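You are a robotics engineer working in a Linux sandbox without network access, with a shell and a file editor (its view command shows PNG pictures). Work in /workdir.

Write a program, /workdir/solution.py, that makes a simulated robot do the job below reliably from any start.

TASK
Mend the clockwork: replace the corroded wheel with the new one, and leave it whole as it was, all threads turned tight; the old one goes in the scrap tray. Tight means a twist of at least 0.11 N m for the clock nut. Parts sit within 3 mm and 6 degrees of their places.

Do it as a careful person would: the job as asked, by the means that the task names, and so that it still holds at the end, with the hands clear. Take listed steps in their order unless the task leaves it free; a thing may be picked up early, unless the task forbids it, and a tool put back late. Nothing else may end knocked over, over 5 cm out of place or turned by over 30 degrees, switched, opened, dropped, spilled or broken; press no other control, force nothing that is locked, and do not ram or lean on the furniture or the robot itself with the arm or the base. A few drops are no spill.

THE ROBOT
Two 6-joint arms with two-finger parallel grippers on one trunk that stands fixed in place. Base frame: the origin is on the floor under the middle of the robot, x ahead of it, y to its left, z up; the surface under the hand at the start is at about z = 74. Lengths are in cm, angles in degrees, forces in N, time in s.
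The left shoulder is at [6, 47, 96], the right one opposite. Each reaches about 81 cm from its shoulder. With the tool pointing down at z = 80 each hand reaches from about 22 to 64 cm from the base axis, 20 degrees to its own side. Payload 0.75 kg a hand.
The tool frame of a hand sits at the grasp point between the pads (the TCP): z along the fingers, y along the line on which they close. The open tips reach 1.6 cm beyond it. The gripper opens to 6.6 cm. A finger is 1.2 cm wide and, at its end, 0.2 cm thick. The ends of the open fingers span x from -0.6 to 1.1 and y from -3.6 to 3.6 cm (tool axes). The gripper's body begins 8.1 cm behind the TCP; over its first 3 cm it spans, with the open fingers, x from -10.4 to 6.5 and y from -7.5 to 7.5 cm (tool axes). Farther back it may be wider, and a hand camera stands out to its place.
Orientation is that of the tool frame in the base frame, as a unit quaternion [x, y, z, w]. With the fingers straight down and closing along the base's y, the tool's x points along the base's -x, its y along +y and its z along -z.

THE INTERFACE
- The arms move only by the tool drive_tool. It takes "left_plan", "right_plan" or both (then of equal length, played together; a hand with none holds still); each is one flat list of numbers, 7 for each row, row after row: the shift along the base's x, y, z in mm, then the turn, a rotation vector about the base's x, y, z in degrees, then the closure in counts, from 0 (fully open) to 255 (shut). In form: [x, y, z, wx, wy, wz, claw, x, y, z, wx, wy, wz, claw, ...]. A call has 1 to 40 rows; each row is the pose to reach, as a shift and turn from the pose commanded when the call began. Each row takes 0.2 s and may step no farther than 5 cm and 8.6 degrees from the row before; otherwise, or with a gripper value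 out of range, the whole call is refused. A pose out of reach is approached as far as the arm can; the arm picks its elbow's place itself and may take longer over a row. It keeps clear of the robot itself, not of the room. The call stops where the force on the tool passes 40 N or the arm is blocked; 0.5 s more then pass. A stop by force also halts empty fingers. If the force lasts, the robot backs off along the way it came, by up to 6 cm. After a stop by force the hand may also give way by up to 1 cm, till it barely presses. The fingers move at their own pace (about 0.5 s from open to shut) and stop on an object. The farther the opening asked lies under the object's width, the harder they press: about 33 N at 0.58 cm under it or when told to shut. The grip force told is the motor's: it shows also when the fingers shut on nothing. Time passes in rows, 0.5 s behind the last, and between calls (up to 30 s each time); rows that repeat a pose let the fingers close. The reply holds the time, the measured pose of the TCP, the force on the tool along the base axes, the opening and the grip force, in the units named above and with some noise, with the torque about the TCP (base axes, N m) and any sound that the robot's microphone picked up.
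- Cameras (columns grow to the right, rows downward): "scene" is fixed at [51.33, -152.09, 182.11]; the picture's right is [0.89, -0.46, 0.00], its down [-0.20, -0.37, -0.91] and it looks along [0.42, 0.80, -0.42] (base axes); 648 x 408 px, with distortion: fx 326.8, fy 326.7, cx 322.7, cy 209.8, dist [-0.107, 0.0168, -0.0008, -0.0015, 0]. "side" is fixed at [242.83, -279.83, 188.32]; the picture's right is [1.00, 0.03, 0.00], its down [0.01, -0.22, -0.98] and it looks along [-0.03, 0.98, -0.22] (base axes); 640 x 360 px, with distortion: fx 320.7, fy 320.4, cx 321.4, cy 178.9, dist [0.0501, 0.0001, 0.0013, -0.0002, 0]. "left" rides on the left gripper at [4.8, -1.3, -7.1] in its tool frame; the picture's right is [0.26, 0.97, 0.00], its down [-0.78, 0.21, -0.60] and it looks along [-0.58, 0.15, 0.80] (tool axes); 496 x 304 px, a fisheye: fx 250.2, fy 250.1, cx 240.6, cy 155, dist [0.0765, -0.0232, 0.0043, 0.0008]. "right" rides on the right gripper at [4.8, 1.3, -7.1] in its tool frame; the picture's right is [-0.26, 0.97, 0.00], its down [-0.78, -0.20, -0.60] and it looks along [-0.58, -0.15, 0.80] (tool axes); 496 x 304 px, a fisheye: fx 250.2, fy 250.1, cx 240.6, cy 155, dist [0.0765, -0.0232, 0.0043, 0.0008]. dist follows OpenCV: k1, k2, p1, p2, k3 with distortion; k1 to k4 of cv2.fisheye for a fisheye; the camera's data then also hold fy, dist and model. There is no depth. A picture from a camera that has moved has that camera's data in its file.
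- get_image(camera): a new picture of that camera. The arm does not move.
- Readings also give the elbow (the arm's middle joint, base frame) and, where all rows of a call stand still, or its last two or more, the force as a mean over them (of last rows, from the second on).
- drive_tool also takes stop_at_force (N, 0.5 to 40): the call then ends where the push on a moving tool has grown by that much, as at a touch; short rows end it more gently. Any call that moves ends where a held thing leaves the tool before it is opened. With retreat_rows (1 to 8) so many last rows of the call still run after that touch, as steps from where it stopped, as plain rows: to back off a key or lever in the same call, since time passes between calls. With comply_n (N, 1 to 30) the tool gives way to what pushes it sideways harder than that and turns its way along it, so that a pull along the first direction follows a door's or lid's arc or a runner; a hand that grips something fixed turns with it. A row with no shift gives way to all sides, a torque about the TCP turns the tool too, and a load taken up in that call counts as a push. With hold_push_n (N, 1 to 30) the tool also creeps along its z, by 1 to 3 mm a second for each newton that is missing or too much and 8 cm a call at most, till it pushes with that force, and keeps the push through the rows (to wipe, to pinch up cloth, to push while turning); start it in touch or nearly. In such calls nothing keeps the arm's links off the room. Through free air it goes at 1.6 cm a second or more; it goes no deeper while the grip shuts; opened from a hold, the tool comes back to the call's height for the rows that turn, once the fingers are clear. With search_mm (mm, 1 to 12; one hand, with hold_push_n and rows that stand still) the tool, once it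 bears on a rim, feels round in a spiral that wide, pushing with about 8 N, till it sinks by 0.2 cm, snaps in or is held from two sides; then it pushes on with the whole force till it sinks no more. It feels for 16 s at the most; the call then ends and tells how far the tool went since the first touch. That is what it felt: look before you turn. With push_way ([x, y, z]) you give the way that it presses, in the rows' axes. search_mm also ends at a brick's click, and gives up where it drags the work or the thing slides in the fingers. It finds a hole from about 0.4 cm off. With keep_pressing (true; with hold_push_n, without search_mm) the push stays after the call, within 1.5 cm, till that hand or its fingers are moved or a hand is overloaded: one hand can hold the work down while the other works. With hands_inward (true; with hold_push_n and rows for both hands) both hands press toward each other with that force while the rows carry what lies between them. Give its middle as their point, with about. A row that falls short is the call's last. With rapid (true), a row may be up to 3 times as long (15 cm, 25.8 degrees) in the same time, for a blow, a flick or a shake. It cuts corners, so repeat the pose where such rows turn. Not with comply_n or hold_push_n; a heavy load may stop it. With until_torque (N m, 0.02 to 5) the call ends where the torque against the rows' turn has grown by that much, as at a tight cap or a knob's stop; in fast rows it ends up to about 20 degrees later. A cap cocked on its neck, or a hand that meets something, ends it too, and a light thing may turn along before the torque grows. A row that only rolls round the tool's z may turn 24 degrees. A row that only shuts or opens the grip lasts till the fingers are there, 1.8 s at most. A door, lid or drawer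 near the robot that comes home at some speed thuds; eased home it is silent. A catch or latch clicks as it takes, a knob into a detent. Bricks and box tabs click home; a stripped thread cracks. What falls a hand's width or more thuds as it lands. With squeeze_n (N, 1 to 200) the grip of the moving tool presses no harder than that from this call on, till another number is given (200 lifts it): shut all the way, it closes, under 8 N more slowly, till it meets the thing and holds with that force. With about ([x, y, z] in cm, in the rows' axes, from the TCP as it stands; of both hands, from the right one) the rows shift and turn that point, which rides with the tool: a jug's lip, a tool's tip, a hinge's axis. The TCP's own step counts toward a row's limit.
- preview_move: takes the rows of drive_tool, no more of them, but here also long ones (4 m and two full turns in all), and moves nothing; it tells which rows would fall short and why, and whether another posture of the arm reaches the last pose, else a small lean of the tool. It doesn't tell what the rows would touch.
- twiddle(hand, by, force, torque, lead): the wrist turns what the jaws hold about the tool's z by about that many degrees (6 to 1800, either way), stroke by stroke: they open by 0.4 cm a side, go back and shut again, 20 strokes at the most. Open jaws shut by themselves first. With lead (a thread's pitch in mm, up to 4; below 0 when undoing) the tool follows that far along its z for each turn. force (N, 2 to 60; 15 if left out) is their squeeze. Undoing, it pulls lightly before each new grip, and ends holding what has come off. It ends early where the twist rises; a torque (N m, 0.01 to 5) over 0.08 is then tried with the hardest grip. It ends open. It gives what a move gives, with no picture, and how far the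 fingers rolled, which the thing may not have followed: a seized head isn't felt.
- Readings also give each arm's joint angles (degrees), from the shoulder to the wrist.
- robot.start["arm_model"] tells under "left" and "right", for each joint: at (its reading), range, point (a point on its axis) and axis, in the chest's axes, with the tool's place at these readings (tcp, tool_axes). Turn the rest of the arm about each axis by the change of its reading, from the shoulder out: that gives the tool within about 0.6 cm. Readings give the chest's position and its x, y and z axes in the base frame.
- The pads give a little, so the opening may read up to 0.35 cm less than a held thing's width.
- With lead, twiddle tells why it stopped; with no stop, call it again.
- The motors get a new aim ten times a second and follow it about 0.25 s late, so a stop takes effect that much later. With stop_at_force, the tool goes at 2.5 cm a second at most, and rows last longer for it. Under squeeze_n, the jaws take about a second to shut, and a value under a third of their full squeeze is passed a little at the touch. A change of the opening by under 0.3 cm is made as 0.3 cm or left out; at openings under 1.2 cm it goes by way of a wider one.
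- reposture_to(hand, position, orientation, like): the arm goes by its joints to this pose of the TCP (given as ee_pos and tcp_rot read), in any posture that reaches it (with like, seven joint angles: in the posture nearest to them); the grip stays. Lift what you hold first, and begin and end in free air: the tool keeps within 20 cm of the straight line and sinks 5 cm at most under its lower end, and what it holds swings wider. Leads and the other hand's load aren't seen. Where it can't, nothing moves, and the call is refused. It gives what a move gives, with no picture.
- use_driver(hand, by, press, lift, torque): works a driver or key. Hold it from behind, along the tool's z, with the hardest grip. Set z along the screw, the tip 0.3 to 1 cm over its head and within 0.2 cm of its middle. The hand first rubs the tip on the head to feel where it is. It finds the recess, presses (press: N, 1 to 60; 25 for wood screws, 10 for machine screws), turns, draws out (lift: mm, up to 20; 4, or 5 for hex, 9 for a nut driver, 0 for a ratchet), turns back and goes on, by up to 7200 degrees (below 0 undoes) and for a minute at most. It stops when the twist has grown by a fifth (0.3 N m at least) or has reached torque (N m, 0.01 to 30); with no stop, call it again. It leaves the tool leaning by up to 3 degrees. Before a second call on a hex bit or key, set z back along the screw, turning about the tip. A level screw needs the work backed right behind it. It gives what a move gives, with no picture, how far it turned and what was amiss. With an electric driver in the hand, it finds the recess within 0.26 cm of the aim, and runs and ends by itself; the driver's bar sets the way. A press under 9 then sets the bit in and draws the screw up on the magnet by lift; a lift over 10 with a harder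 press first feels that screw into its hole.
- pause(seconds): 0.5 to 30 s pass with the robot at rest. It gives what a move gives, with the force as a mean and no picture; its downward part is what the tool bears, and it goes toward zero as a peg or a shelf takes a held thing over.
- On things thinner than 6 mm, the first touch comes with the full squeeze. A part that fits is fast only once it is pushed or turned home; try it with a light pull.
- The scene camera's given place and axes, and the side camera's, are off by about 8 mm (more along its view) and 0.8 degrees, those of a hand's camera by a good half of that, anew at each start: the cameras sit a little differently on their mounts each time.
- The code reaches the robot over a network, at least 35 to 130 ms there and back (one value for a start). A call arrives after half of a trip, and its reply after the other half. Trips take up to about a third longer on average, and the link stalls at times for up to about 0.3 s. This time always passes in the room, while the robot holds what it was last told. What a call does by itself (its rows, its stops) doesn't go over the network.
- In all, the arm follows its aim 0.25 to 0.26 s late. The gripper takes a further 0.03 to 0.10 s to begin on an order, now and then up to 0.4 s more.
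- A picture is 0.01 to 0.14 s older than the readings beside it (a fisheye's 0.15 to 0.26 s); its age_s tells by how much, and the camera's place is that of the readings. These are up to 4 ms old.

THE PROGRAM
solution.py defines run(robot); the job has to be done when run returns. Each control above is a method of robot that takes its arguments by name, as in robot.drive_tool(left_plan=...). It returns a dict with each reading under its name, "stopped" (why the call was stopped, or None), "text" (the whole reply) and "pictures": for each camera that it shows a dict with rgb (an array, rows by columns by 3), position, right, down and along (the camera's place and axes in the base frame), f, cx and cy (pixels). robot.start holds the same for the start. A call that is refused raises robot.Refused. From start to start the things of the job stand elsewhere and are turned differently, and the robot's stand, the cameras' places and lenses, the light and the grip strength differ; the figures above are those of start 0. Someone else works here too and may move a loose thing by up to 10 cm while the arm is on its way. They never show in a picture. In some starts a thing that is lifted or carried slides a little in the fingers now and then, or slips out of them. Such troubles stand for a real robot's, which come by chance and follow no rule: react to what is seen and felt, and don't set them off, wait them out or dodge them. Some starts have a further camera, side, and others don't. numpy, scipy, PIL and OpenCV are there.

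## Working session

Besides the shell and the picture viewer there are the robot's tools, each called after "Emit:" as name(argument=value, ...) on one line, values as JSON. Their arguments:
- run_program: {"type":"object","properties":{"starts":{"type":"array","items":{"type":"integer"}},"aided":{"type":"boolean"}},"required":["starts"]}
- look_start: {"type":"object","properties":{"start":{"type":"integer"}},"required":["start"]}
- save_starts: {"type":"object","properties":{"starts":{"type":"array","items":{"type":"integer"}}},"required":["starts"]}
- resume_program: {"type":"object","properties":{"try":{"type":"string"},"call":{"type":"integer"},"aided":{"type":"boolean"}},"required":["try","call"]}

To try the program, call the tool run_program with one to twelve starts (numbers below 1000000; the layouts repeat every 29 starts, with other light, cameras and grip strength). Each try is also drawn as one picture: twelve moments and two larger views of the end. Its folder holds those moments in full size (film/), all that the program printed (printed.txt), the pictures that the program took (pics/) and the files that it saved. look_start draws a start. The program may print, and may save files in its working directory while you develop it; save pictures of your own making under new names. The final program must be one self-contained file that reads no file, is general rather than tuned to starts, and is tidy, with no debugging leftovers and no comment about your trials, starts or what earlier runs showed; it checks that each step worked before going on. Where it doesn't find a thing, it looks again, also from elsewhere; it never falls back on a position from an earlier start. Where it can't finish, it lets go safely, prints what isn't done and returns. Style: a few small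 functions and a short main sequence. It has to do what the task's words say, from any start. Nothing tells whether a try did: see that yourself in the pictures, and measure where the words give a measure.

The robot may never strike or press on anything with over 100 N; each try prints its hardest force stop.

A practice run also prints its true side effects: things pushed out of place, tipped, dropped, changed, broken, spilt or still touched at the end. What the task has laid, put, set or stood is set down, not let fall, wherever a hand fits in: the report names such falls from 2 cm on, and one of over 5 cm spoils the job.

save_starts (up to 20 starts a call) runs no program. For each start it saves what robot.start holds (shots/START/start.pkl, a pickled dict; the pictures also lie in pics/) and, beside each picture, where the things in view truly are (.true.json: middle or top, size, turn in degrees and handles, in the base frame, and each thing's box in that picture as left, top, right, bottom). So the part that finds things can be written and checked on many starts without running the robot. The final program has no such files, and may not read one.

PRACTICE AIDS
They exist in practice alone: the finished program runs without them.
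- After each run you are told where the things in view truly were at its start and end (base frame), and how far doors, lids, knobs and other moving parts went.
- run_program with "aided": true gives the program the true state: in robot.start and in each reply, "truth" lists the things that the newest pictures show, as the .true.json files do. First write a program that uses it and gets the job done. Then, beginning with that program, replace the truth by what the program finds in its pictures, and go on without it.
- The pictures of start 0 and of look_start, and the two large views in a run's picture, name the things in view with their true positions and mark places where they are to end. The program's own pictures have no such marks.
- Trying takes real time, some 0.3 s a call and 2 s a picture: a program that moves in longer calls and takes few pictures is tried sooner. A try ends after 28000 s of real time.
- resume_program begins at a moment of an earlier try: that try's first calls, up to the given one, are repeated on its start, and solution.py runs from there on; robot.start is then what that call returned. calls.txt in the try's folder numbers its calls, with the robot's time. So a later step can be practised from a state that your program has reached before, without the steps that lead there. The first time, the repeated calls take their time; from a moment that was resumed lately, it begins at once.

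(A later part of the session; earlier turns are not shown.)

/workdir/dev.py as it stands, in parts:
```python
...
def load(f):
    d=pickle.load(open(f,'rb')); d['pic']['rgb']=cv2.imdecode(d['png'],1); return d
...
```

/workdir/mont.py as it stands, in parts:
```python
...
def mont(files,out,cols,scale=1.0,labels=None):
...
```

View /workdir/runs/061_start102/film.png

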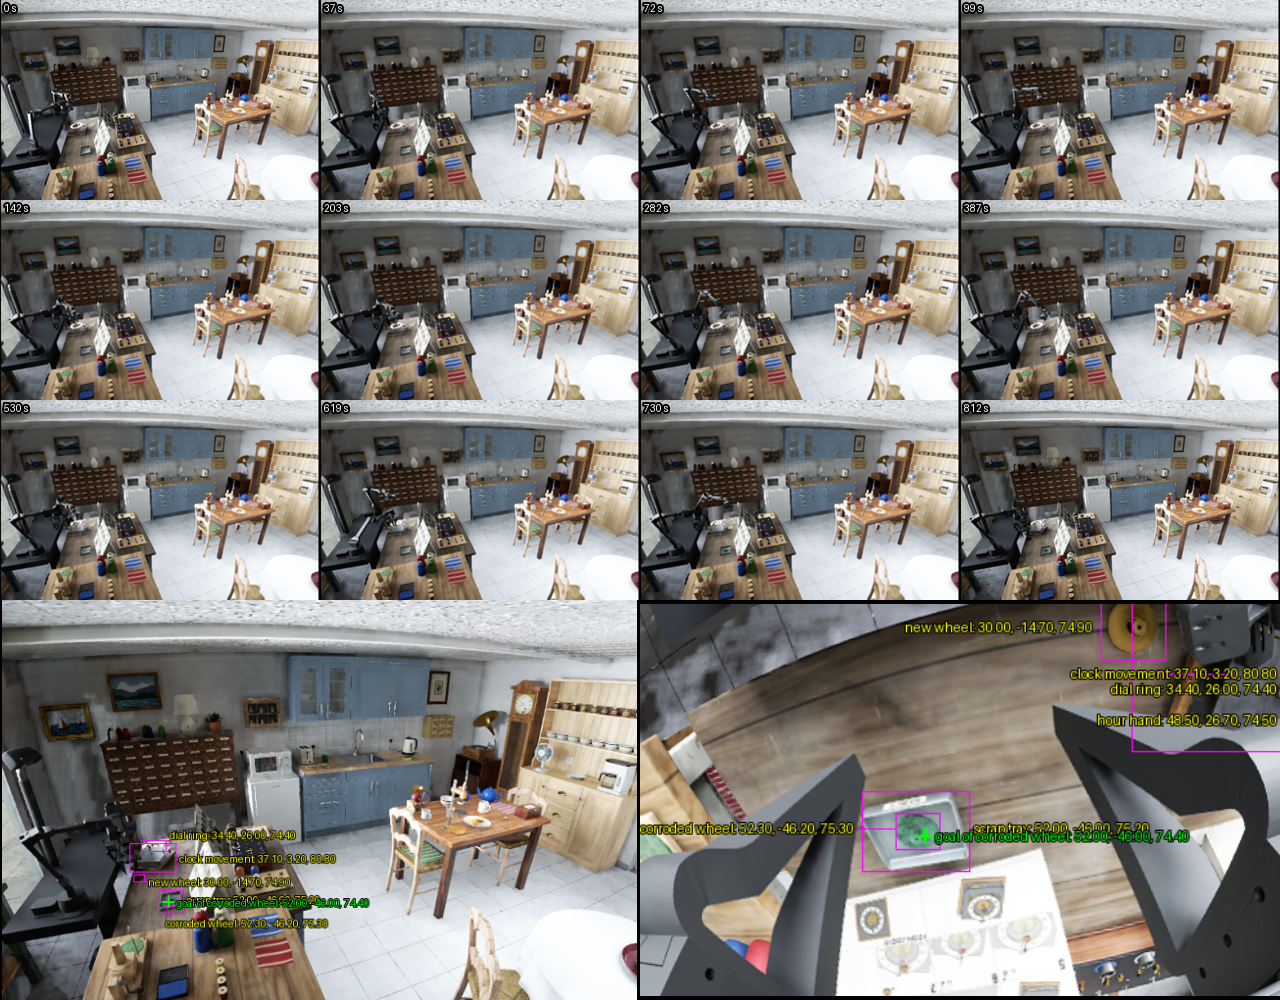

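```bash
cd /workdir; ls runs/061_start102/pics | grep png | tail -12; ls runs/061_start102/film; cat src/e_table.py; cat dv.py; cat full.py; sed -n 285,303p src/d_arm.py
```

```text
594_right.png
599_right.png
604_left.png
612_left.png
618_left.png
622_left.png
627_left.png
631_left.png
635_left.png
639_left.png
668_left.png
679_left.png
00_0s.png
01_37s.png
02_72s.png
03_99s.png
04_142s.png
05_203s.png
06_282s.png
07_387s.png
08_530s.png
09_619s.png
10_730s.png
11_812s.png
# ---------------------------------------------------------------- the table
# Places on the table are complex numbers here, x + iy.

CELLS = np.arange(10, 85)[:, None] + 1j * np.arange(-75, 76)
TRUNK = CELLS.real < 16
TURNS = np.exp(1j * np.radians(np.arange(0, 360, 15)))
BODY = np.array([x + 1j * y for x in (-6.5, -2, 2, 6, 10.4) for y in (-7.5, 0, 7.5)])   # the gripper from above


def spot_of(pose):
    return pose[0, 3] + 1j * pose[1, 3]


def points_at(spots, z=TABLE):
    return np.stack(np.broadcast_arrays(np.real(spots), np.imag(spots), z), -1)


def lies_flat(pose):
    return pose[2, 3] < TABLE + 0.9 and tilt(pose) < 3


def cells_in(pose, x, y):
    return (abs(apply(inv(pose), points_at(CELLS))[..., :2]) < (x, y)).all(-1)


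def wood_cells(view, clock):
    """The cells that show the colour of the table round the clock."""
    pixels = view.pixels(points_at(CELLS))
    red, green, blue = np.moveaxis(cv2.GaussianBlur(view.colours(pixels), (0, 0), 0.6), -1, 0)
    warmth, shown = (red - blue) / (red + blue + 20), view.shows(pixels)
    away = CELLS - spot_of(clock)
    sample = shown & (abs(abs(away) - 23) < 7) & (abs(away.real) < 13)
    if sample.sum() < 30:
        return np.zeros_like(shown)
    return shown & (warmth > np.median(warmth[sample]) - 0.065) & (green < 1.5 * np.median(green[sample]))


def distance_to(cells, spots):
    """How far places are from a set of cells (below zero inside it)."""
    field = distance_transform_edt(~cells) - distance_transform_edt(cells)
    spots = spots - CELLS[0, 0]
    return map_coordinates(field, [spots.real, spots.imag], order=1, mode='nearest') - 0.5


class Table:
    """Where the table is bare, where the loose things lie, and the room kept for those that are to come."""

    def __init__(self):
        self.clock, self.places, self.kept = np.eye(4), {}, {}
        self.wood = np.zeros(CELLS.shape, bool)

    def standing(self):
        """The cells behind the clock that are neither bare nor the tray: things stand there."""
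        tray = cells_in(self.places[TRAY], 8, 7) if TRAY in self.places else False
        return binary_opening(~(self.wood | tray) & (CELLS.real > self.clock[0, 3] + 12), np.ones((3, 5)))

    def apart(self, spots, but):
        """How far places are from the clock and from the loose things other than those named."""
        gaps = [distance_to(cells_in(self.clock, 11.5, 11.5), spots)]
        for part, pose in {**self.kept, **self.places}.items():
            if part not in but:
                gaps += [abs(spots - complex(*apply(pose, (x, 0, 0))[:2])) - part.radius
                         for x in np.linspace(0, part.blade, 3)]
        return np.min(gaps, 0)

    def in_the_way(self, part):
        """Whether a loose part lies on something, or in the room kept for the dial."""
        if part not in self.places:
            return False
        gap = abs(spot_of(self.places[part]) - spot_of(self.kept[DIAL])) - DIAL.radius - part.radius
        return not lies_flat(self.places[part]) or DIAL not in self.places and gap < 0.5

    def awkwardness(self, arm, part, spots, low=True):
        """For each place and turn of a part, how badly a hand gets at it; a low one has the clock in its way."""
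        grasp = arm.grasp(part) @ DOWN
        tcp, ahead = spots[:, None] + TURNS * spot_of(grasp), TURNS * np.exp(1j * np.radians(heading(grasp)))
        clock = abs(CELLS - spot_of(self.clock)) < low * (9 if part.tips < 0.5 else 2)
        room = distance_to(self.standing() | clock | TRUNK, tcp[..., None] + ahead[:, None] * BODY).min(-1)
        outward = tcp - complex(*arm.shoulder[:2])
        roll = np.degrees(abs(np.angle(ahead / outward)))
        lean = arm.lean(points_at(tcp, TABLE + 3)) + arm.lean(points_at(spots, TABLE + 4))[:, None]
        cramped = np.maximum(0, 1.5 - room) + np.maximum(0, 25 - tcp.real) + np.maximum(0, 27 - abs(outward))
        return 10 * cramped + lean * (0.3 + lean / 20 + roll / 30) + roll / 60 + 100 * (roll > 140)

    def facing(self, arm, part, pose):
        """A round part's pose, turned the way in which a hand gets at it best."""
        best = self.awkwardness(arm, part, np.array([spot_of(pose)]))[0].argmin()
        return shift(*pose[:3, 3]) @ turn(z=np.degrees(np.angle(TURNS[best])))

    def best_place(self, part, arms, turned=0, but=()):
        """The best bare place for a part that these arms get at, also with a grip turned by so much, and its cost."""
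        spots = CELLS[self.wood & (CELLS.real < self.clock[0, 3] + 14)]
        body = spots[:, None, None] + TURNS[:, None] * np.linspace(0, part.blade, 3)
        gap = np.minimum(self.apart(body, [part, part.upright, *but]), distance_to(self.standing(), body)) - part.radius
        gap = np.minimum(gap, distance_to(~self.wood, body) - min(part.radius, 4.5)).min(-1)
        spots, gap = spots[gap.max(1) > 0.5], gap[gap.max(1) > 0.5]
        if not len(spots):
            return None, np.inf
        cost = 6 * np.maximum(0, 2.8 - gap) + 0.1 * abs(spots - spot_of(self.clock))[:, None]
        cost += 0.3 * np.maximum(0, spots.real - self.clock[0, 3] - 3)[:, None]
        for arm in arms:
            awkward = self.awkwardness(arm, part, spots)
            both = np.maximum(awkward, np.roll(awkward, -turned // 15, 1))
            cost += awkward.min(1, keepdims=True) if part.marks is None else both
        where, way = np.unravel_index(cost.argmin(), cost.shape)
        return flat(points_at(spots[where]), np.degrees(np.angle(TURNS[way]))), cost.min()

    def free_place(self, part, arms, turned=0, but=()):
        place, cost = self.best_place(part, arms, turned, but)
        if cost > 150:
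            raise Trouble(f'there is no room for the {part.name}')
        return place
"""dv.py RUN cols scale n...  draws the fits of those pictures (n or n:k for k-th fit)"""
import sys,pickle,glob
from dev import *
from mont import mont
def fits(run):
    out=[]
    try:
        with open(f'{run}/fits.pkl','rb') as f:
            while True: out.append(pickle.load(f))
    except (EOFError,FileNotFoundError): pass
    return out
def draw(v,outline,T,im,sc,col=(0,0,255),hid=None):
    _,px,_=v.trace(outline,T)
    ok=v.shows(px) if hid is None else ~hid[np.clip(px[:,1].round().astype(int),0,303),np.clip(px[:,0].round().astype(int),0,495)]
    for p,o in zip(px,ok):
        if o: cv2.circle(im,tuple(int(x) for x in ((p+.5)*sc-.5)*16),int(10+3*sc),col,-1,cv2.LINE_AA,4)
def runof(r): return r if '/' in r else (glob.glob(f'/workdir/runs/{int(r.split("_")[0]):03d}_start{r.split("_")[1]}') if '_' in r else glob.glob(f'/workdir/runs/{int(r):03d}_*'))[0]
if __name__=='__main__':
    run=runof(sys.argv[1]); cols=int(sys.argv[2]); sc=float(sys.argv[3]); F=fits(run); ims=[]; labs=[]; crop='c' in sys.argv; plain='p' in sys.argv
    for a in sys.argv[4:]:
        if a in 'cp': continue
        for n in (range(int(a.split('-')[0]),int(a.split('-')[1])+1) if '-' in a else [int(a)]):
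            d=load(f'{run}/snap_{n:03d}.pkl'); v=view_of(d); im=cv2.resize(d['pic']['rgb'][...,::-1],None,fx=sc,fy=sc,interpolation=cv2.INTER_CUBIC)
            last={}
            for f in F:
                if f[1]==n and 'mount' not in f[0]: last[f[0]]=f
            if not plain:
              for f,col in zip(last.values(),((0,0,255),(255,0,255),(0,255,0),(255,255,0))): draw(v,f[2],f[4],im,sc,col,np.unpackbits(f[5]).reshape(304,496)>0)
            if crop: im=im[:int(220*sc),int(130*sc):int(350*sc)]
            ims.append(im); labs.append(f"{n} {d['tag'].split('<',1)[-1]}")
    mont(ims,'/workdir/v/m1.png',cols,1,labs)
import sys; sys.path.insert(0,'/workdir')
from dev import *
def run(robot): staged(robot)
            self.held = inv(view.tool) @ pose
        radii, heights = (4.85, 8.1) if part is DIAL else (0, part.radius), (0, min(part.height, 1.5))
        for angle in range(0, 360, 15):
            sector = [polar(radius, angle + step, z) for radius in radii for step in (0, 15) for z in heights]
            view.hide(apply(view.tool @ self.held, sector))

    def measure_mount(self, least):
        """Find how the camera sits from the fingers at three openings, if so much of their edges shows."""
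        sights = []
        for width in (1.5, 3.5, 6.6):
            edges = finger_edges(self.grip(width, 4), self.side)
            sights.append((View(self.picture(), DOWN, self.mount), edges))
        guesses = [search([sights[-1][0]], edges, shift(z=z) @ DOWN, 1.2, 0.1)[0] for z in np.arange(-1, 1.1, 0.4)]
        fits = [fit(sights, guess, DOWN @ self.mount, (1, 1, 1, 1.5, 1.5, 1.5), (10, 7, 5, 3, 2, 2))
                for guess in guesses]
        tool, share = max(fits, key=lambda result: result[1])
        if share > least:
            self.mount = inv(tool) @ DOWN @ self.mount
        return share > least
```

```bash
cd /workdir; cat mont.py | head -30; python3 - <<'E'
import cv2,json,glob
from mont import mont
fs=sorted(glob.glob('runs/061_start102/pics/*.png'))[-10:]
ims=[cv2.imread(f) for f in fs]
for f in fs:
    d=json.load(open(f[:-4]+'.json')); print(f[-14:],d.get('position'),d.get('along'))
mont(ims,'/workdir/v/m1.png',3,1,[f[-14:] for f in fs])
E
grep -n get_image runs/061_start102/calls.txt | tail -12; sed -n 560,628p runs/061_start102/calls.txt | tr '\n' ';'
```

```text
import sys,cv2,numpy as np
def mont(files,out,cols,scale=1.0,labels=None):
    ims=[cv2.imread(f) if isinstance(f,str) else f for f in files]
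    ims=[cv2.resize(i,None,fx=scale,fy=scale,interpolation=cv2.INTER_CUBIC if scale>1 else cv2.INTER_AREA) for i in ims]
    h=max(i.shape[0] for i in ims); w=max(i.shape[1] for i in ims)
    rows=(len(ims)+cols-1)//cols
    M=np.zeros((rows*h,cols*w,3),np.uint8)
    for k,i in enumerate(ims):
        M[k//cols*h:k//cols*h+i.shape[0],k%cols*w:k%cols*w+i.shape[1]]=i
        lab=labels[k] if labels else (files[k][-28:] if isinstance(files[k],str) else str(k))
        cv2.putText(M,lab,(k%cols*w+3,k//cols*h+14),0,0.45,(0,255,255),1)
    cv2.imwrite(out,M)
if __name__=='__main__':
    mont(sys.argv[4:],sys.argv[1],int(sys.argv[2]),float(sys.argv[3]))
s/604_left.png [55.25, 21.13, 85.04] [0.1391, -0.7763, -0.6148]
s/612_left.png [50.0, 3.2, 101.06] [0.3804, 0.4894, -0.7848]
s/618_left.png [46.36, 17.84, 102.17] [0.5841, -0.1244, -0.8021]
s/622_left.png [60.41, 23.76, 101.94] [0.0121, -0.5992, -0.8006]
s/627_left.png [51.23, 3.25, 101.51] [0.5052, 0.4095, -0.7597]
s/631_left.png [48.94, 9.47, 99.3] [0.7603, -0.362, -0.5393]
s/635_left.png [55.14, 12.17, 102.58] [0.0074, -0.6819, -0.7314]
s/639_left.png [53.68, 17.49, 81.53] [0.0952, -0.9386, -0.3316]
s/668_left.png [56.0, 38.54, 84.65] [-0.3474, -0.7583, -0.5516]
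s/679_left.png [55.05, 37.2, 85.17] [-0.3433, -0.7565, -0.5566]
544:544 651.8 s get_image
549:549 659.9 s get_image
554:554 671.6 s get_image
562:562 684.5 s get_image
567:567 692.2 s get_image
571:571 698.8 s get_image
576:576 712.2 s get_image
580:580 718.4 s get_image
584:584 724.7 s get_image
587:587 732.0 s get_image
616:616 765.7 s get_image
626:626 775.3 s get_image
560 683.2 s drive_tool;561 684.4 s drive_tool;562 684.5 s get_image;563 685.8 s drive_tool;564 689.6 s drive_tool;565 690.9 s drive_tool;566 692.1 s drive_tool;567 692.2 s get_image;568 696.1 s drive_tool;569 697.5 s drive_tool;570 698.7 s drive_tool;571 698.8 s get_image;572 708.2 s drive_tool;573 709.6 s drive_tool;574 710.8 s drive_tool;575 712.0 s drive_tool;576 712.2 s get_image;577 715.8 s drive_tool;578 717.1 s drive_tool;579 718.3 s drive_tool;580 718.4 s get_image;581 722.1 s drive_tool;582 723.3 s drive_tool;583 724.5 s drive_tool;584 724.7 s get_image;585 729.9 s drive_tool;586 731.9 s drive_tool;587 732.0 s get_image;588 733.5 s drive_tool;589 734.7 s drive_tool;590 735.5 s drive_tool;591 736.3 s drive_tool;592 737.2 s drive_tool;593 738.1 s drive_tool;594 739.0 s drive_tool;595 740.4 s drive_tool;596 741.9 s drive_tool;597 743.4 s drive_tool;598 744.8 s drive_tool;599 746.0 s drive_tool;600 747.3 s drive_tool;601 749.5 s drive_tool;602 750.8 s drive_tool;603 752.0 s drive_tool;604 752.8 s drive_tool;605 753.6 s drive_tool;606 754.5 s drive_tool;607 755.3 s drive_tool;608 756.1 s drive_tool;609 756.9 s drive_tool;610 757.8 s drive_tool;611 758.6 s drive_tool;612 759.4 s drive_tool;613 760.8 s drive_tool;614 762.1 s drive_tool;615 765.3 s drive_tool;616 765.7 s get_image;617 766.9 s drive_tool;618 768.1 s drive_tool;619 769.0 s drive_tool;620 769.8 s drive_tool;621 770.6 s drive_tool;622 771.5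 s drive_tool;623 772.3 s drive_tool;624 773.7 s drive_tool;625 775.1 s drive_tool;626 775.3 s get_image;627 777.5 s drive_tool;628 778.7 s drive_tool;
```

View /workdir/v/m1.png

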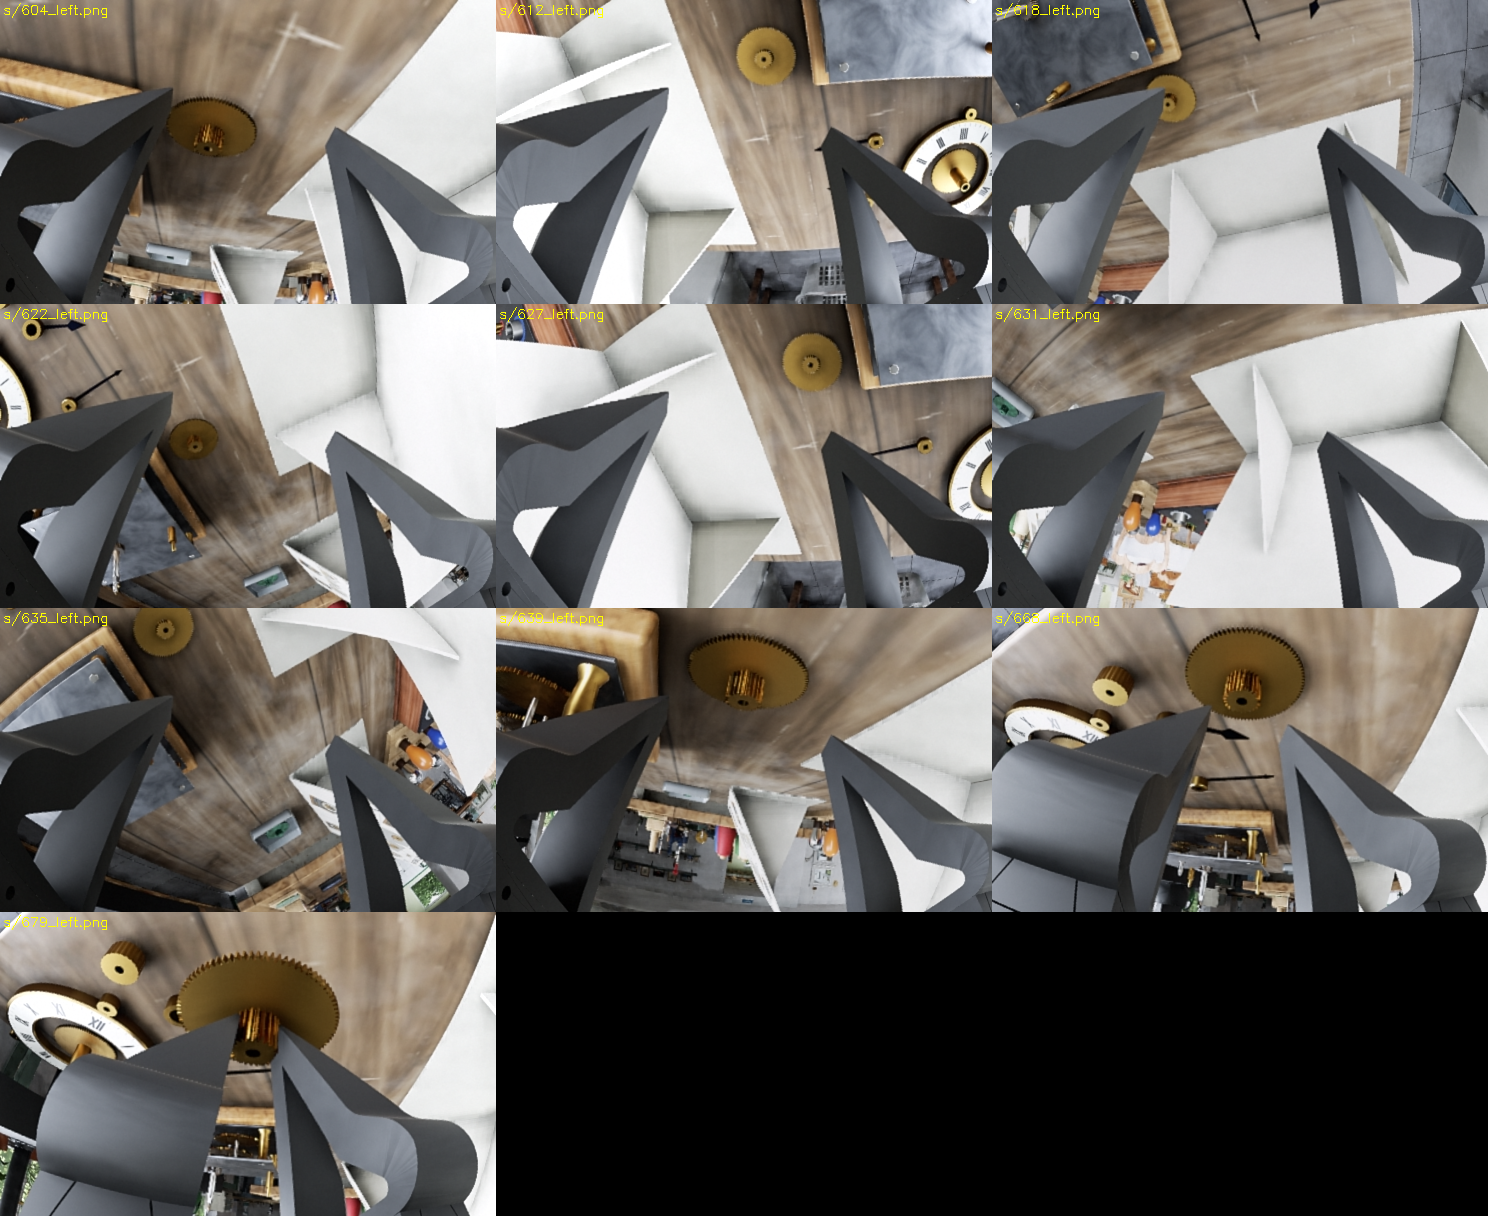

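```bash
cd /workdir; for s in 97 98 99 100 101 103 104 105 106 107 108; do echo $s $(tail -1 runs/061_start$s/calls.txt) $(ls runs/061_start$s/pics | grep -c png) $(cat runs/061_start$s/printed.txt); done; cat dev.py | head -150
```

```text
97 1012 1186.8 s drive_tool 81 The clock is mended.
98 872 1045.2 s drive_tool 77 The clock is mended.
99 1145 1349.0 s drive_tool 110 The clock is mended.
100 904 1081.3 s drive_tool 79 The clock is mended.
101 1004 1160.8 s drive_tool 87 The clock is mended.
103 970 1094.2 s drive_tool 78 The clock is mended.
104 1126 1507.0 s drive_tool 104 The clock is mended.
105 2023 2848.4 s drive_tool 193 The clock is mended.
106 921 1226.4 s drive_tool 87 The clock is mended.
107 1031 1240.9 s drive_tool 93 The clock is mended.
108 994 1206.0 s drive_tool 90 The clock is mended.
"""development harness: records pictures, fits, states"""
import re,sys,pickle,glob,time,copy,numpy as np,cv2
import job
from job import *
np.set_printoptions(suppress=True,linewidth=200,precision=2)
class Proxy:
    def __init__(s,robot): s.r=robot; s.start=robot.start; s.n=0; s.truth={}; s.Refused=robot.Refused; s.clock=robot.start['clock']; s.calls=0; s.trace=None; s.told={}; s.last=robot.start; s.note(robot.start)
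    def note(s,rep):
        for t in rep.get('truth') or []:
            if 'centre' in t: s.truth[t['name']]=t
    def __getattr__(s,k):
        f=getattr(s.r,k)
        def g(**kw):
            if time.time()-T0>LIMIT[0]: raise RuntimeError('time')
            rep=f(**kw); s.calls+=1; s.clock=rep.get('clock',s.clock)
            pickle.dump((s.calls,k,kw,caller(1),{a:b for a,b in rep.items() if a not in ('pictures','truth','arm_model')},B[0] and [x.slack.copy() for x in B[0].arms]),open('trace.pkl','ab'))
            if k=='get_image': s.truth={}; s.note(rep)
            else:
                s.last=rep
                if s.trace is not None: s.trace.append(rep)
                x=[l for l in rep['text'].split('\n') if not l.startswith(('left_','right_','chest','head','clock','truth')) and 'joints allow' not in l and 'stops so far' not in l]
                if x: print('   >>',k,' | '.join(x)[:500])
            return rep
        return g
T0=time.time(); LIMIT=[5000]; P=[None]; B=[None]; Arm.snapped=False; Arm.signs=np.ones(6)
def caller(n=2):
    f=sys._getframe(n); out=[]
    while f and len(out)<3:
        if f.f_code.co_filename.endswith('job.py'): out.append(f.f_code.co_name)
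        f=f.f_back
    return '<'.join(out)
def tru(name):
    t=P[0].truth.get(name)
    return t and f"{t['centre']} yaw {t.get('yaw',0)+90:.0f} tilt {t.get('tilt')} z {t.get('foot_top_z')}"
def install():
    look,fit0,search0,servo0,pic0=Arm.look,job.fit,job.search,Arm.servo,Arm.picture
    def picture(a):
        p=pic0(a); n=P[0].n; P[0].n+=1; p['n']=n
        ok,png=cv2.imencode('.png',p['rgb'])
        d=dict(pic={k:v for k,v in p.items() if k!='rgb'},png=png,cam=a.name,tag=caller(),tool=a.pose(),mount=a.mount,width=a.read('gripper_width'),truth=P[0].truth,angles=a.angles(),reading=a.reading(),t=P[0].clock,
               clock=B[0].clock,dial=getattr(B[0],'dial',None),load=a.load and a.load.name,held=getattr(a,'held',None))
        pickle.dump(d,open(f'snap_{n:03d}.pkl','wb'))
        old=P[0].told
        for k,t in P[0].truth.items():
            x=tru(k)
            if old.get(k)!=x and (k in PARTS or 'clock' in k): print(f'      truth {k} {x}'); old[k]=x
        return p
    def fit(sights,pose,about,*a,**k):
        T,sh=fit0(sights,pose,about,*a,**k); c=inv(pose)@about; n=sights[0][0].lens.get('n')
        print(f'  [{n}] fit {caller()} share {sh:.2f} at',T[:3,3],f'yaw {heading(T):.1f} tilt {np.degrees(np.arccos(min(1,abs(T[2,2])))):.1f} moved',twist(pose@c,T@c))
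        pickle.dump((caller(),n,sights[0][1],pose,T,sights[0][0].hidden.astype(bool).tobytes() and np.packbits(sights[0][0].hidden)),open('fits.pkl','ab'))
        return T,sh
    def search(view,outline,pose,*a,**k):
        T,sc=search0(view,outline,pose,*a,**k)
        print(f"  [{view[0].lens.get('n')}] search {caller()} score {sc:.2f} at",T[:3,3],f'yaw {heading(T):.0f}'); return T,sc
    def servo(a,goal,*r,**k):
        n=P[0].calls; ok=servo0(a,goal,*r,**k); pt=shift(*k.get('point',r[2] if len(r)>2 else (0,0,0)))
        print(f'    servo {caller()} {P[0].calls-n} calls ok {ok} err',twist(a.pose()@pt,goal@pt)); return ok
    slide0,grip0,roll0=Arm.slide,Arm.grip,Arm.roll
    def slide(a,goal,*r,**k):
        n=P[0].calls; P[0].trace=tr=[]; left=slide0(a,goal,*r,**k); P[0].trace=None; pt=shift(*k.get('point',r[0] if r else (0,0,0)))
        print(f'    slide {caller()} {P[0].calls-n} calls left {left:.2f} err',twist(a.pose()@pt,goal@pt),'z/F',' '.join(f"{x[a.name+'_ee_pos'][2]-tr[0][a.name+'_ee_pos'][2]:.2f}/{x[a.name+'_ft_force'][2]:.0f}" for x in tr)); return left
    def grip(a,w,*r,**k):
        o=grip0(a,w,*r,**k)
        if w==0: print(f'    grip {caller()} {o} {a.read("grip_force")} N at',a.pose()[:3,3],'F',a.read('ft_force'))
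        return o
    def roll(a,angle,*r,**k):
        o=roll0(a,angle,*r,**k); print(f'    roll {angle:.0f} -> q6 {a.angles()[5]} at',a.pose()[:3,3],'F',a.read('ft_force'),'T',a.read('wrist_torque'),a.read('gripper_width')); return o
    see0=Bench.see_clock
    def see_clock(b,a):
        v=see0(b,a)
        if a.load: print('  GAP',a.load.name,twist(np.eye(4),inv(b.seat(a,a.load))@a.pose()@a.held),'HELD',twist(DOWN,inv(a.held)))
        return v
    Bench.see_clock=see_clock
    hunt0,hh0=Bench.hunt,Mender.locate
    def hunt(b,views,part,*a):
        t=time.time()
        with contextlib.redirect_stdout(None): sc,sh,p=hunt0(b,views,part,*a)
        pickle.dump((P[0].n-3,part,a,b.clock,set(b.fitted),dict(b.table.places)),open('hunts.pkl','ab'))
        print(f'  [{P[0].n-3}] HUNT',label(sh),f'{sc:.2f}',p[:3,3],f'yaw {heading(p):.0f} tilt {tilt(p):.0f} ({time.time()-t:.0f}s) truth',tru(part.name)); return sc,sh,p
    def hh(b,a,part,*r):
        h=hh0(b,a,part,*r); print('  HOLD',a.name,label(part),f'hits {h.hits} cost {h.cost:.1f} turned {h.turned} usual {h.usual} tilt {tilt(h.tool@DOWN):.0f}'); return h
    Bench.hunt,Mender.locate=hunt,hh
    Arm.picture,job.fit,job.search,Arm.servo,Arm.slide,Arm.grip,Arm.roll=picture,fit,search,servo,slide,grip,roll
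def save(b,name):
    a=b.arms[0]; 
    for x in b.arms: x.robot=None
    reps=[x.reply for x in b.arms]
    for x in b.arms: x.reply={k:v for k,v in x.reply.items() if k!='pictures'}
    key=f"{P[0].last['clock']}_{P[0].last['left_ee_pos']}_{P[0].last['right_ee_pos']}".replace(' ','')
    pickle.dump((name,key,b),open(f'state_{name}.pkl','wb'))
    for x in b.arms: x.robot=P[0]
    print(f'=== STATE {name} t={P[0].last["clock"]} calls {P[0].calls}')
def begin(robot):
    install(); P[0]=p=Proxy(robot)
    if 'arm_model' in robot.start and robot.start['clock']==0:
        B[0]=Mender(p); return B[0],None
    s=robot.start; key=f"{s['clock']}_{s['left_ee_pos']}_{s['right_ee_pos']}".replace(' ','')
    for f in sorted(glob.glob('/workdir/runs/*/state_*.pkl'))[::-1]:
        try: name,k,b=pickle.load(open(f,'rb'))
        except Exception: continue
        nums=lambda t:np.array(re.findall(r'-?[0-9.]+',t),float)
        if abs(nums(k)-nums(key)).max()<0.9:
            print('resumed',f)
            for x in b.arms: x.robot=p; x.reply=s
            B[0]=b; return b,name
    raise RuntimeError('no state '+key)
def load(f):
    d=pickle.load(open(f,'rb')); d['pic']['rgb']=cv2.imdecode(d['png'],1); return d
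def view_of(d):
    v=View(d['pic'],d['tool'],d['mount'])
    for sg in (1,-1): v.hide(apply(v.tool,finger_hull(d['width'],sg)))
    return v
PARTS={p.name:p for p in vars(job).values() if isinstance(p,Part)}
def label(p): return p.name+(f'#{TOPPLED[p.upright].index(p)}' if p.upright else '')
def part_named(n): return TOPPLED[PARTS[n.split('#')[0]]][int(n[-1])] if '#' in n else PARTS[n]
Part.__reduce__=lambda s:(part_named,(label(s),))

import contextlib,traceback
def staged(robot,stages=None,until=None,first=None):
    """runs the stages from the resumed one on, logging to log.txt"""
    global T0; T0=t0=time.time(); stages=stages or [(f.__name__,f) for f in STEPS.values()]+[('withdraw',Mender.withdraw)]
    fetch0,recover0=Mender.fetch,Mender.recover
    def fetch(b,a,part,*r):
        if not a.load and 'recover' not in [f.name for f in traceback.extract_stack()]: b.fell=None; save(b,stages[b.stage][0]+'_'+part.name.replace(' ','_'))
        return fetch0(b,a,part,*r)
    def recover(b,part,last):
        b.fell=(part,last); b.losses=getattr(b,'losses',0)+1; save(b,f'lost{b.losses}_'+part.name.replace(' ','_')); b.fell=None; LOST.append(part.name)
        return recover0(b,part,last)
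    Mender.fetch,Mender.recover=fetch,recover; LOST=[]
    with open('log.txt','w',buffering=1) as f, contextlib.redirect_stdout(f):
        b,name=begin(robot); done=name; err=''; b.stage=getattr(b,'stage',0)
        try:
            if first: first(b)
            while b.stage<len(stages):
                n,fn=stages[b.stage]
                def step(b):
                    fell,b.fell=getattr(b,'fell',None),None
                    if fell: raise Lost(*fell)
                    fn(b)
                b.attempt(step); b.stage+=1; save(b,n); done=n
                if n==until: break
        except Exception as e:
            traceback.print_exc(file=f); err=repr(e)
            try:
                a=b.busy or b.worker; a.picture(); a.load=None; a.move(a.reachable(raised(a.pose()))); a.picture()
            except Exception: pass
    print('done',done,err,'lost',LOST,'calls',P[0].calls,'pics',P[0].n,'real',round(time.time()-t0))
Part.__repr__=label
```

```bash
cd /workdir; cat > pv.py <<'E'
"""pv.py RUN_START from to step cols scale : montage of a run's own pictures"""
import sys,cv2,glob,re
from mont import mont
r,s=sys.argv[1].split('_'); a,b,st,cols=map(int,sys.argv[2:6]); sc=float(sys.argv[6])
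fs=sorted(glob.glob(f'runs/{int(r):03d}_start{s}/pics/*.png'),key=lambda f:int(f.split('/')[-1].split('_')[0]))
idx=list(range(len(fs)))[a:b:st]
mont([cv2.imread(fs[i]) for i in idx],'/workdir/v/m1.png',cols,sc,[f"{i} {fs[i].split('/')[-1][:-4]}" for i in idx])
E
python3 pv.py 61_105 31 193 2 9 0.42
```

```text
(no output)
```

View /workdir/v/m1.png

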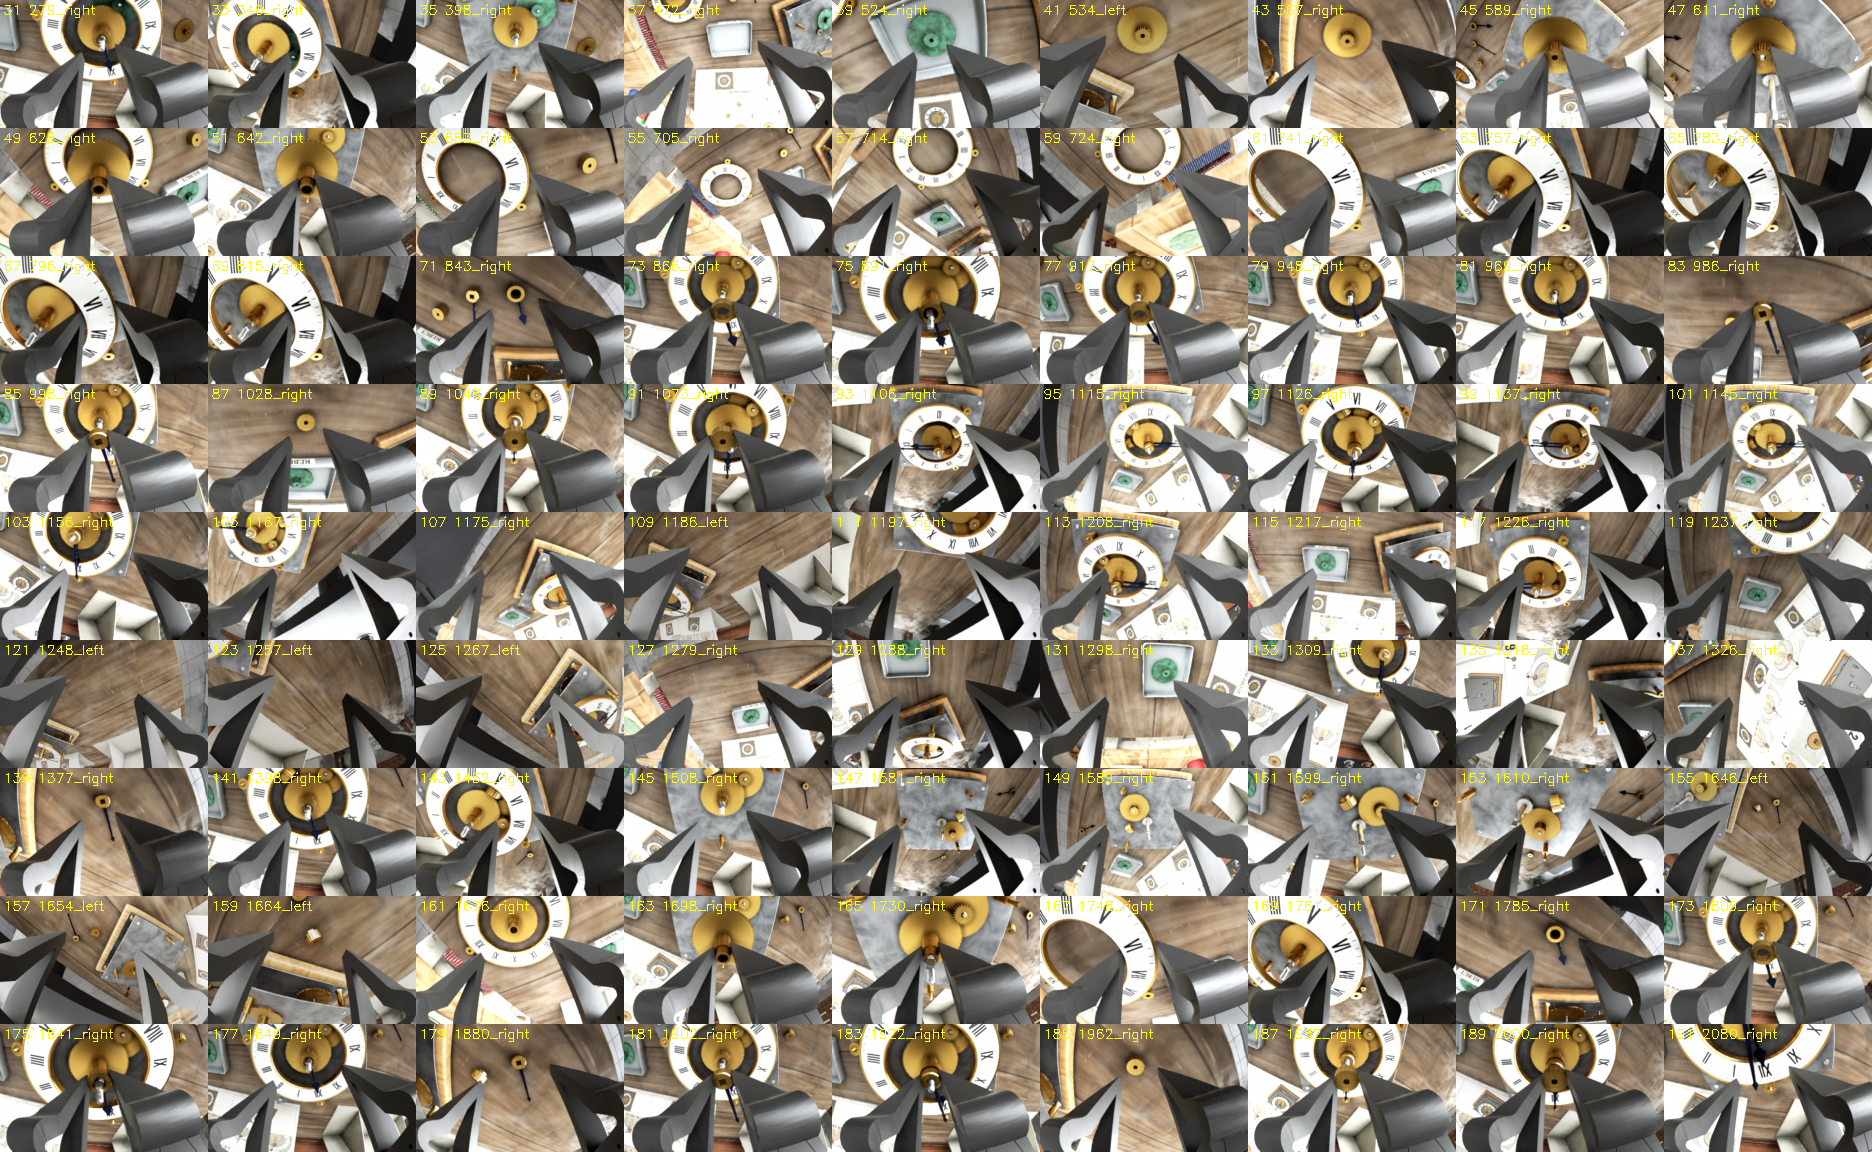

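```bash
cd /workdir; cp solution.py old/solution_061.py; cat > x6.py <<'E'
def run(robot):
    s=robot.start
    for k in ('clock','left_ee_pos','left_tcp_rot','left_joint angles','left_ft_force','left_gripper_width','left_elbow','stopped','text'): print(k,s.get(k))
    r=robot.get_image(camera='left'); 
    for t in r.get('truth',[]):
        if 'clock' in t['name'] or 'new' in t['name']: print(t['name'],t.get('centre'),t.get('yaw'))
    robot.get_image(camera='right'); robot.get_image(camera='scene')
E
cp x6.py solution.py
```

```text
(no output)
```

Emit:
resume_program(try="061_start102", call=650, aided=true)

```text
start 102: the program ran to its end; ended at 804 s after 3 calls; force stops 0; side effects: movement is still touched; picture: runs/062_start102/film.png
truly, at the start (base frame, cm): clock movement middle [38.9, 0.6, 80.8], turned -96.0 degrees; hour wheel middle [38.9, 0.6, 83.3], turned -96.0 degrees; new wheel middle [56.7, 13.2, 74.9], turned 162.0 degrees; dial ring middle [39.6, 0.5, 83.2], turned -96.0 degrees; minute hand middle [42.2, 0.3, 85.8], turned -96.0 degrees; hour hand middle [41.2, 0.4, 84.7], turned -96.0 degrees; clock nut middle [38.9, 0.6, 87.1], turned -96.0 degrees; corroded wheel middle [36.2, 3.8, 81.7], turned -96.0 degrees; scrap tray top [52.0, -46.0, 74.4], turned -90.0 degrees
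truly, at the end (base frame, cm): clock movement middle [38.5, 1.1, 80.8], turned -98.0 degrees; hour wheel middle [33.7, 25.2, 75.8], turned -85.0 degrees; new wheel middle [30.0, -14.7, 74.9], turned 176.0 degrees; dial ring middle [34.3, 25.9, 74.4], turned -62.0 degrees; hour hand middle [48.5, 26.7, 74.5], turned -120.0 degrees; corroded wheel middle [52.3, -46.2, 75.3], turned -150.0 degrees; scrap tray top [52.0, -46.0, 74.4], turned -90.0 degrees; scrap tray middle [52.0, -46.0, 75.2], turned -90.0 degrees
clock 803.9
left_ee_pos [28.31, -13.03, 75.88]
left_tcp_rot [0.609, 0.774, -0.096, 0.142]
left_joint angles [69.3, 61.4, 0.0, 48.9, 1.3, 50.0, -7.9]
left_ft_force [6.5, -24.8, -11.1]
left_gripper_width 3.0
left_elbow [16.29, 19.71, 105.11]
stopped None
text clock: 803.9
left_ee_pos: [28.31, -13.03, 75.88]
left_tcp_rot: [0.609, 0.774, -0.096, 0.142]
left_ft_force: [6.5, -24.8, -11.1]
left_wrist_torque: [0.14, 0.14, -0.31]
left_gripper_width: 3.0
left_grip_force: 0.1
left_joint angles: [69.3, 61.4, 0.0, 48.9, 1.3, 50.0, -7.9]
left_elbow: [16.29, 19.71, 105.11]
right_ee_pos: [28.24, -34.4, 101.98]
right_tcp_rot: [0.026, 1.0, -0.003, -0.005]
right_ft_force: [-1.6, -2.3, -1.5]
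right_wrist_torque: [0.0, -0.04, 0.07]
right_gripper_width: 6.6
right_grip_force: 0.0
right_joint angles: [29.4, -18.5, 0.0, 116.8, 0.2, 82.4, 32.3]
right_elbow: [2.61, -48.89, 126.31]
left joints allow a turn about the tool's z of: [160.0, -180.0]
chest position: [0.01, -0.01, 96.01]
chest axes: [[1.0, 0.0, -0.0001], [0.0, 1.0, 0.0003], [0.0001, -0.0003, 1.0]]
clock movement [38.5, 1.1, 80.8] -98.0
new wheel [30.0, -14.7, 74.9] 176.0
clock nut [45.4, 32.6, 74.7] -97.0
```

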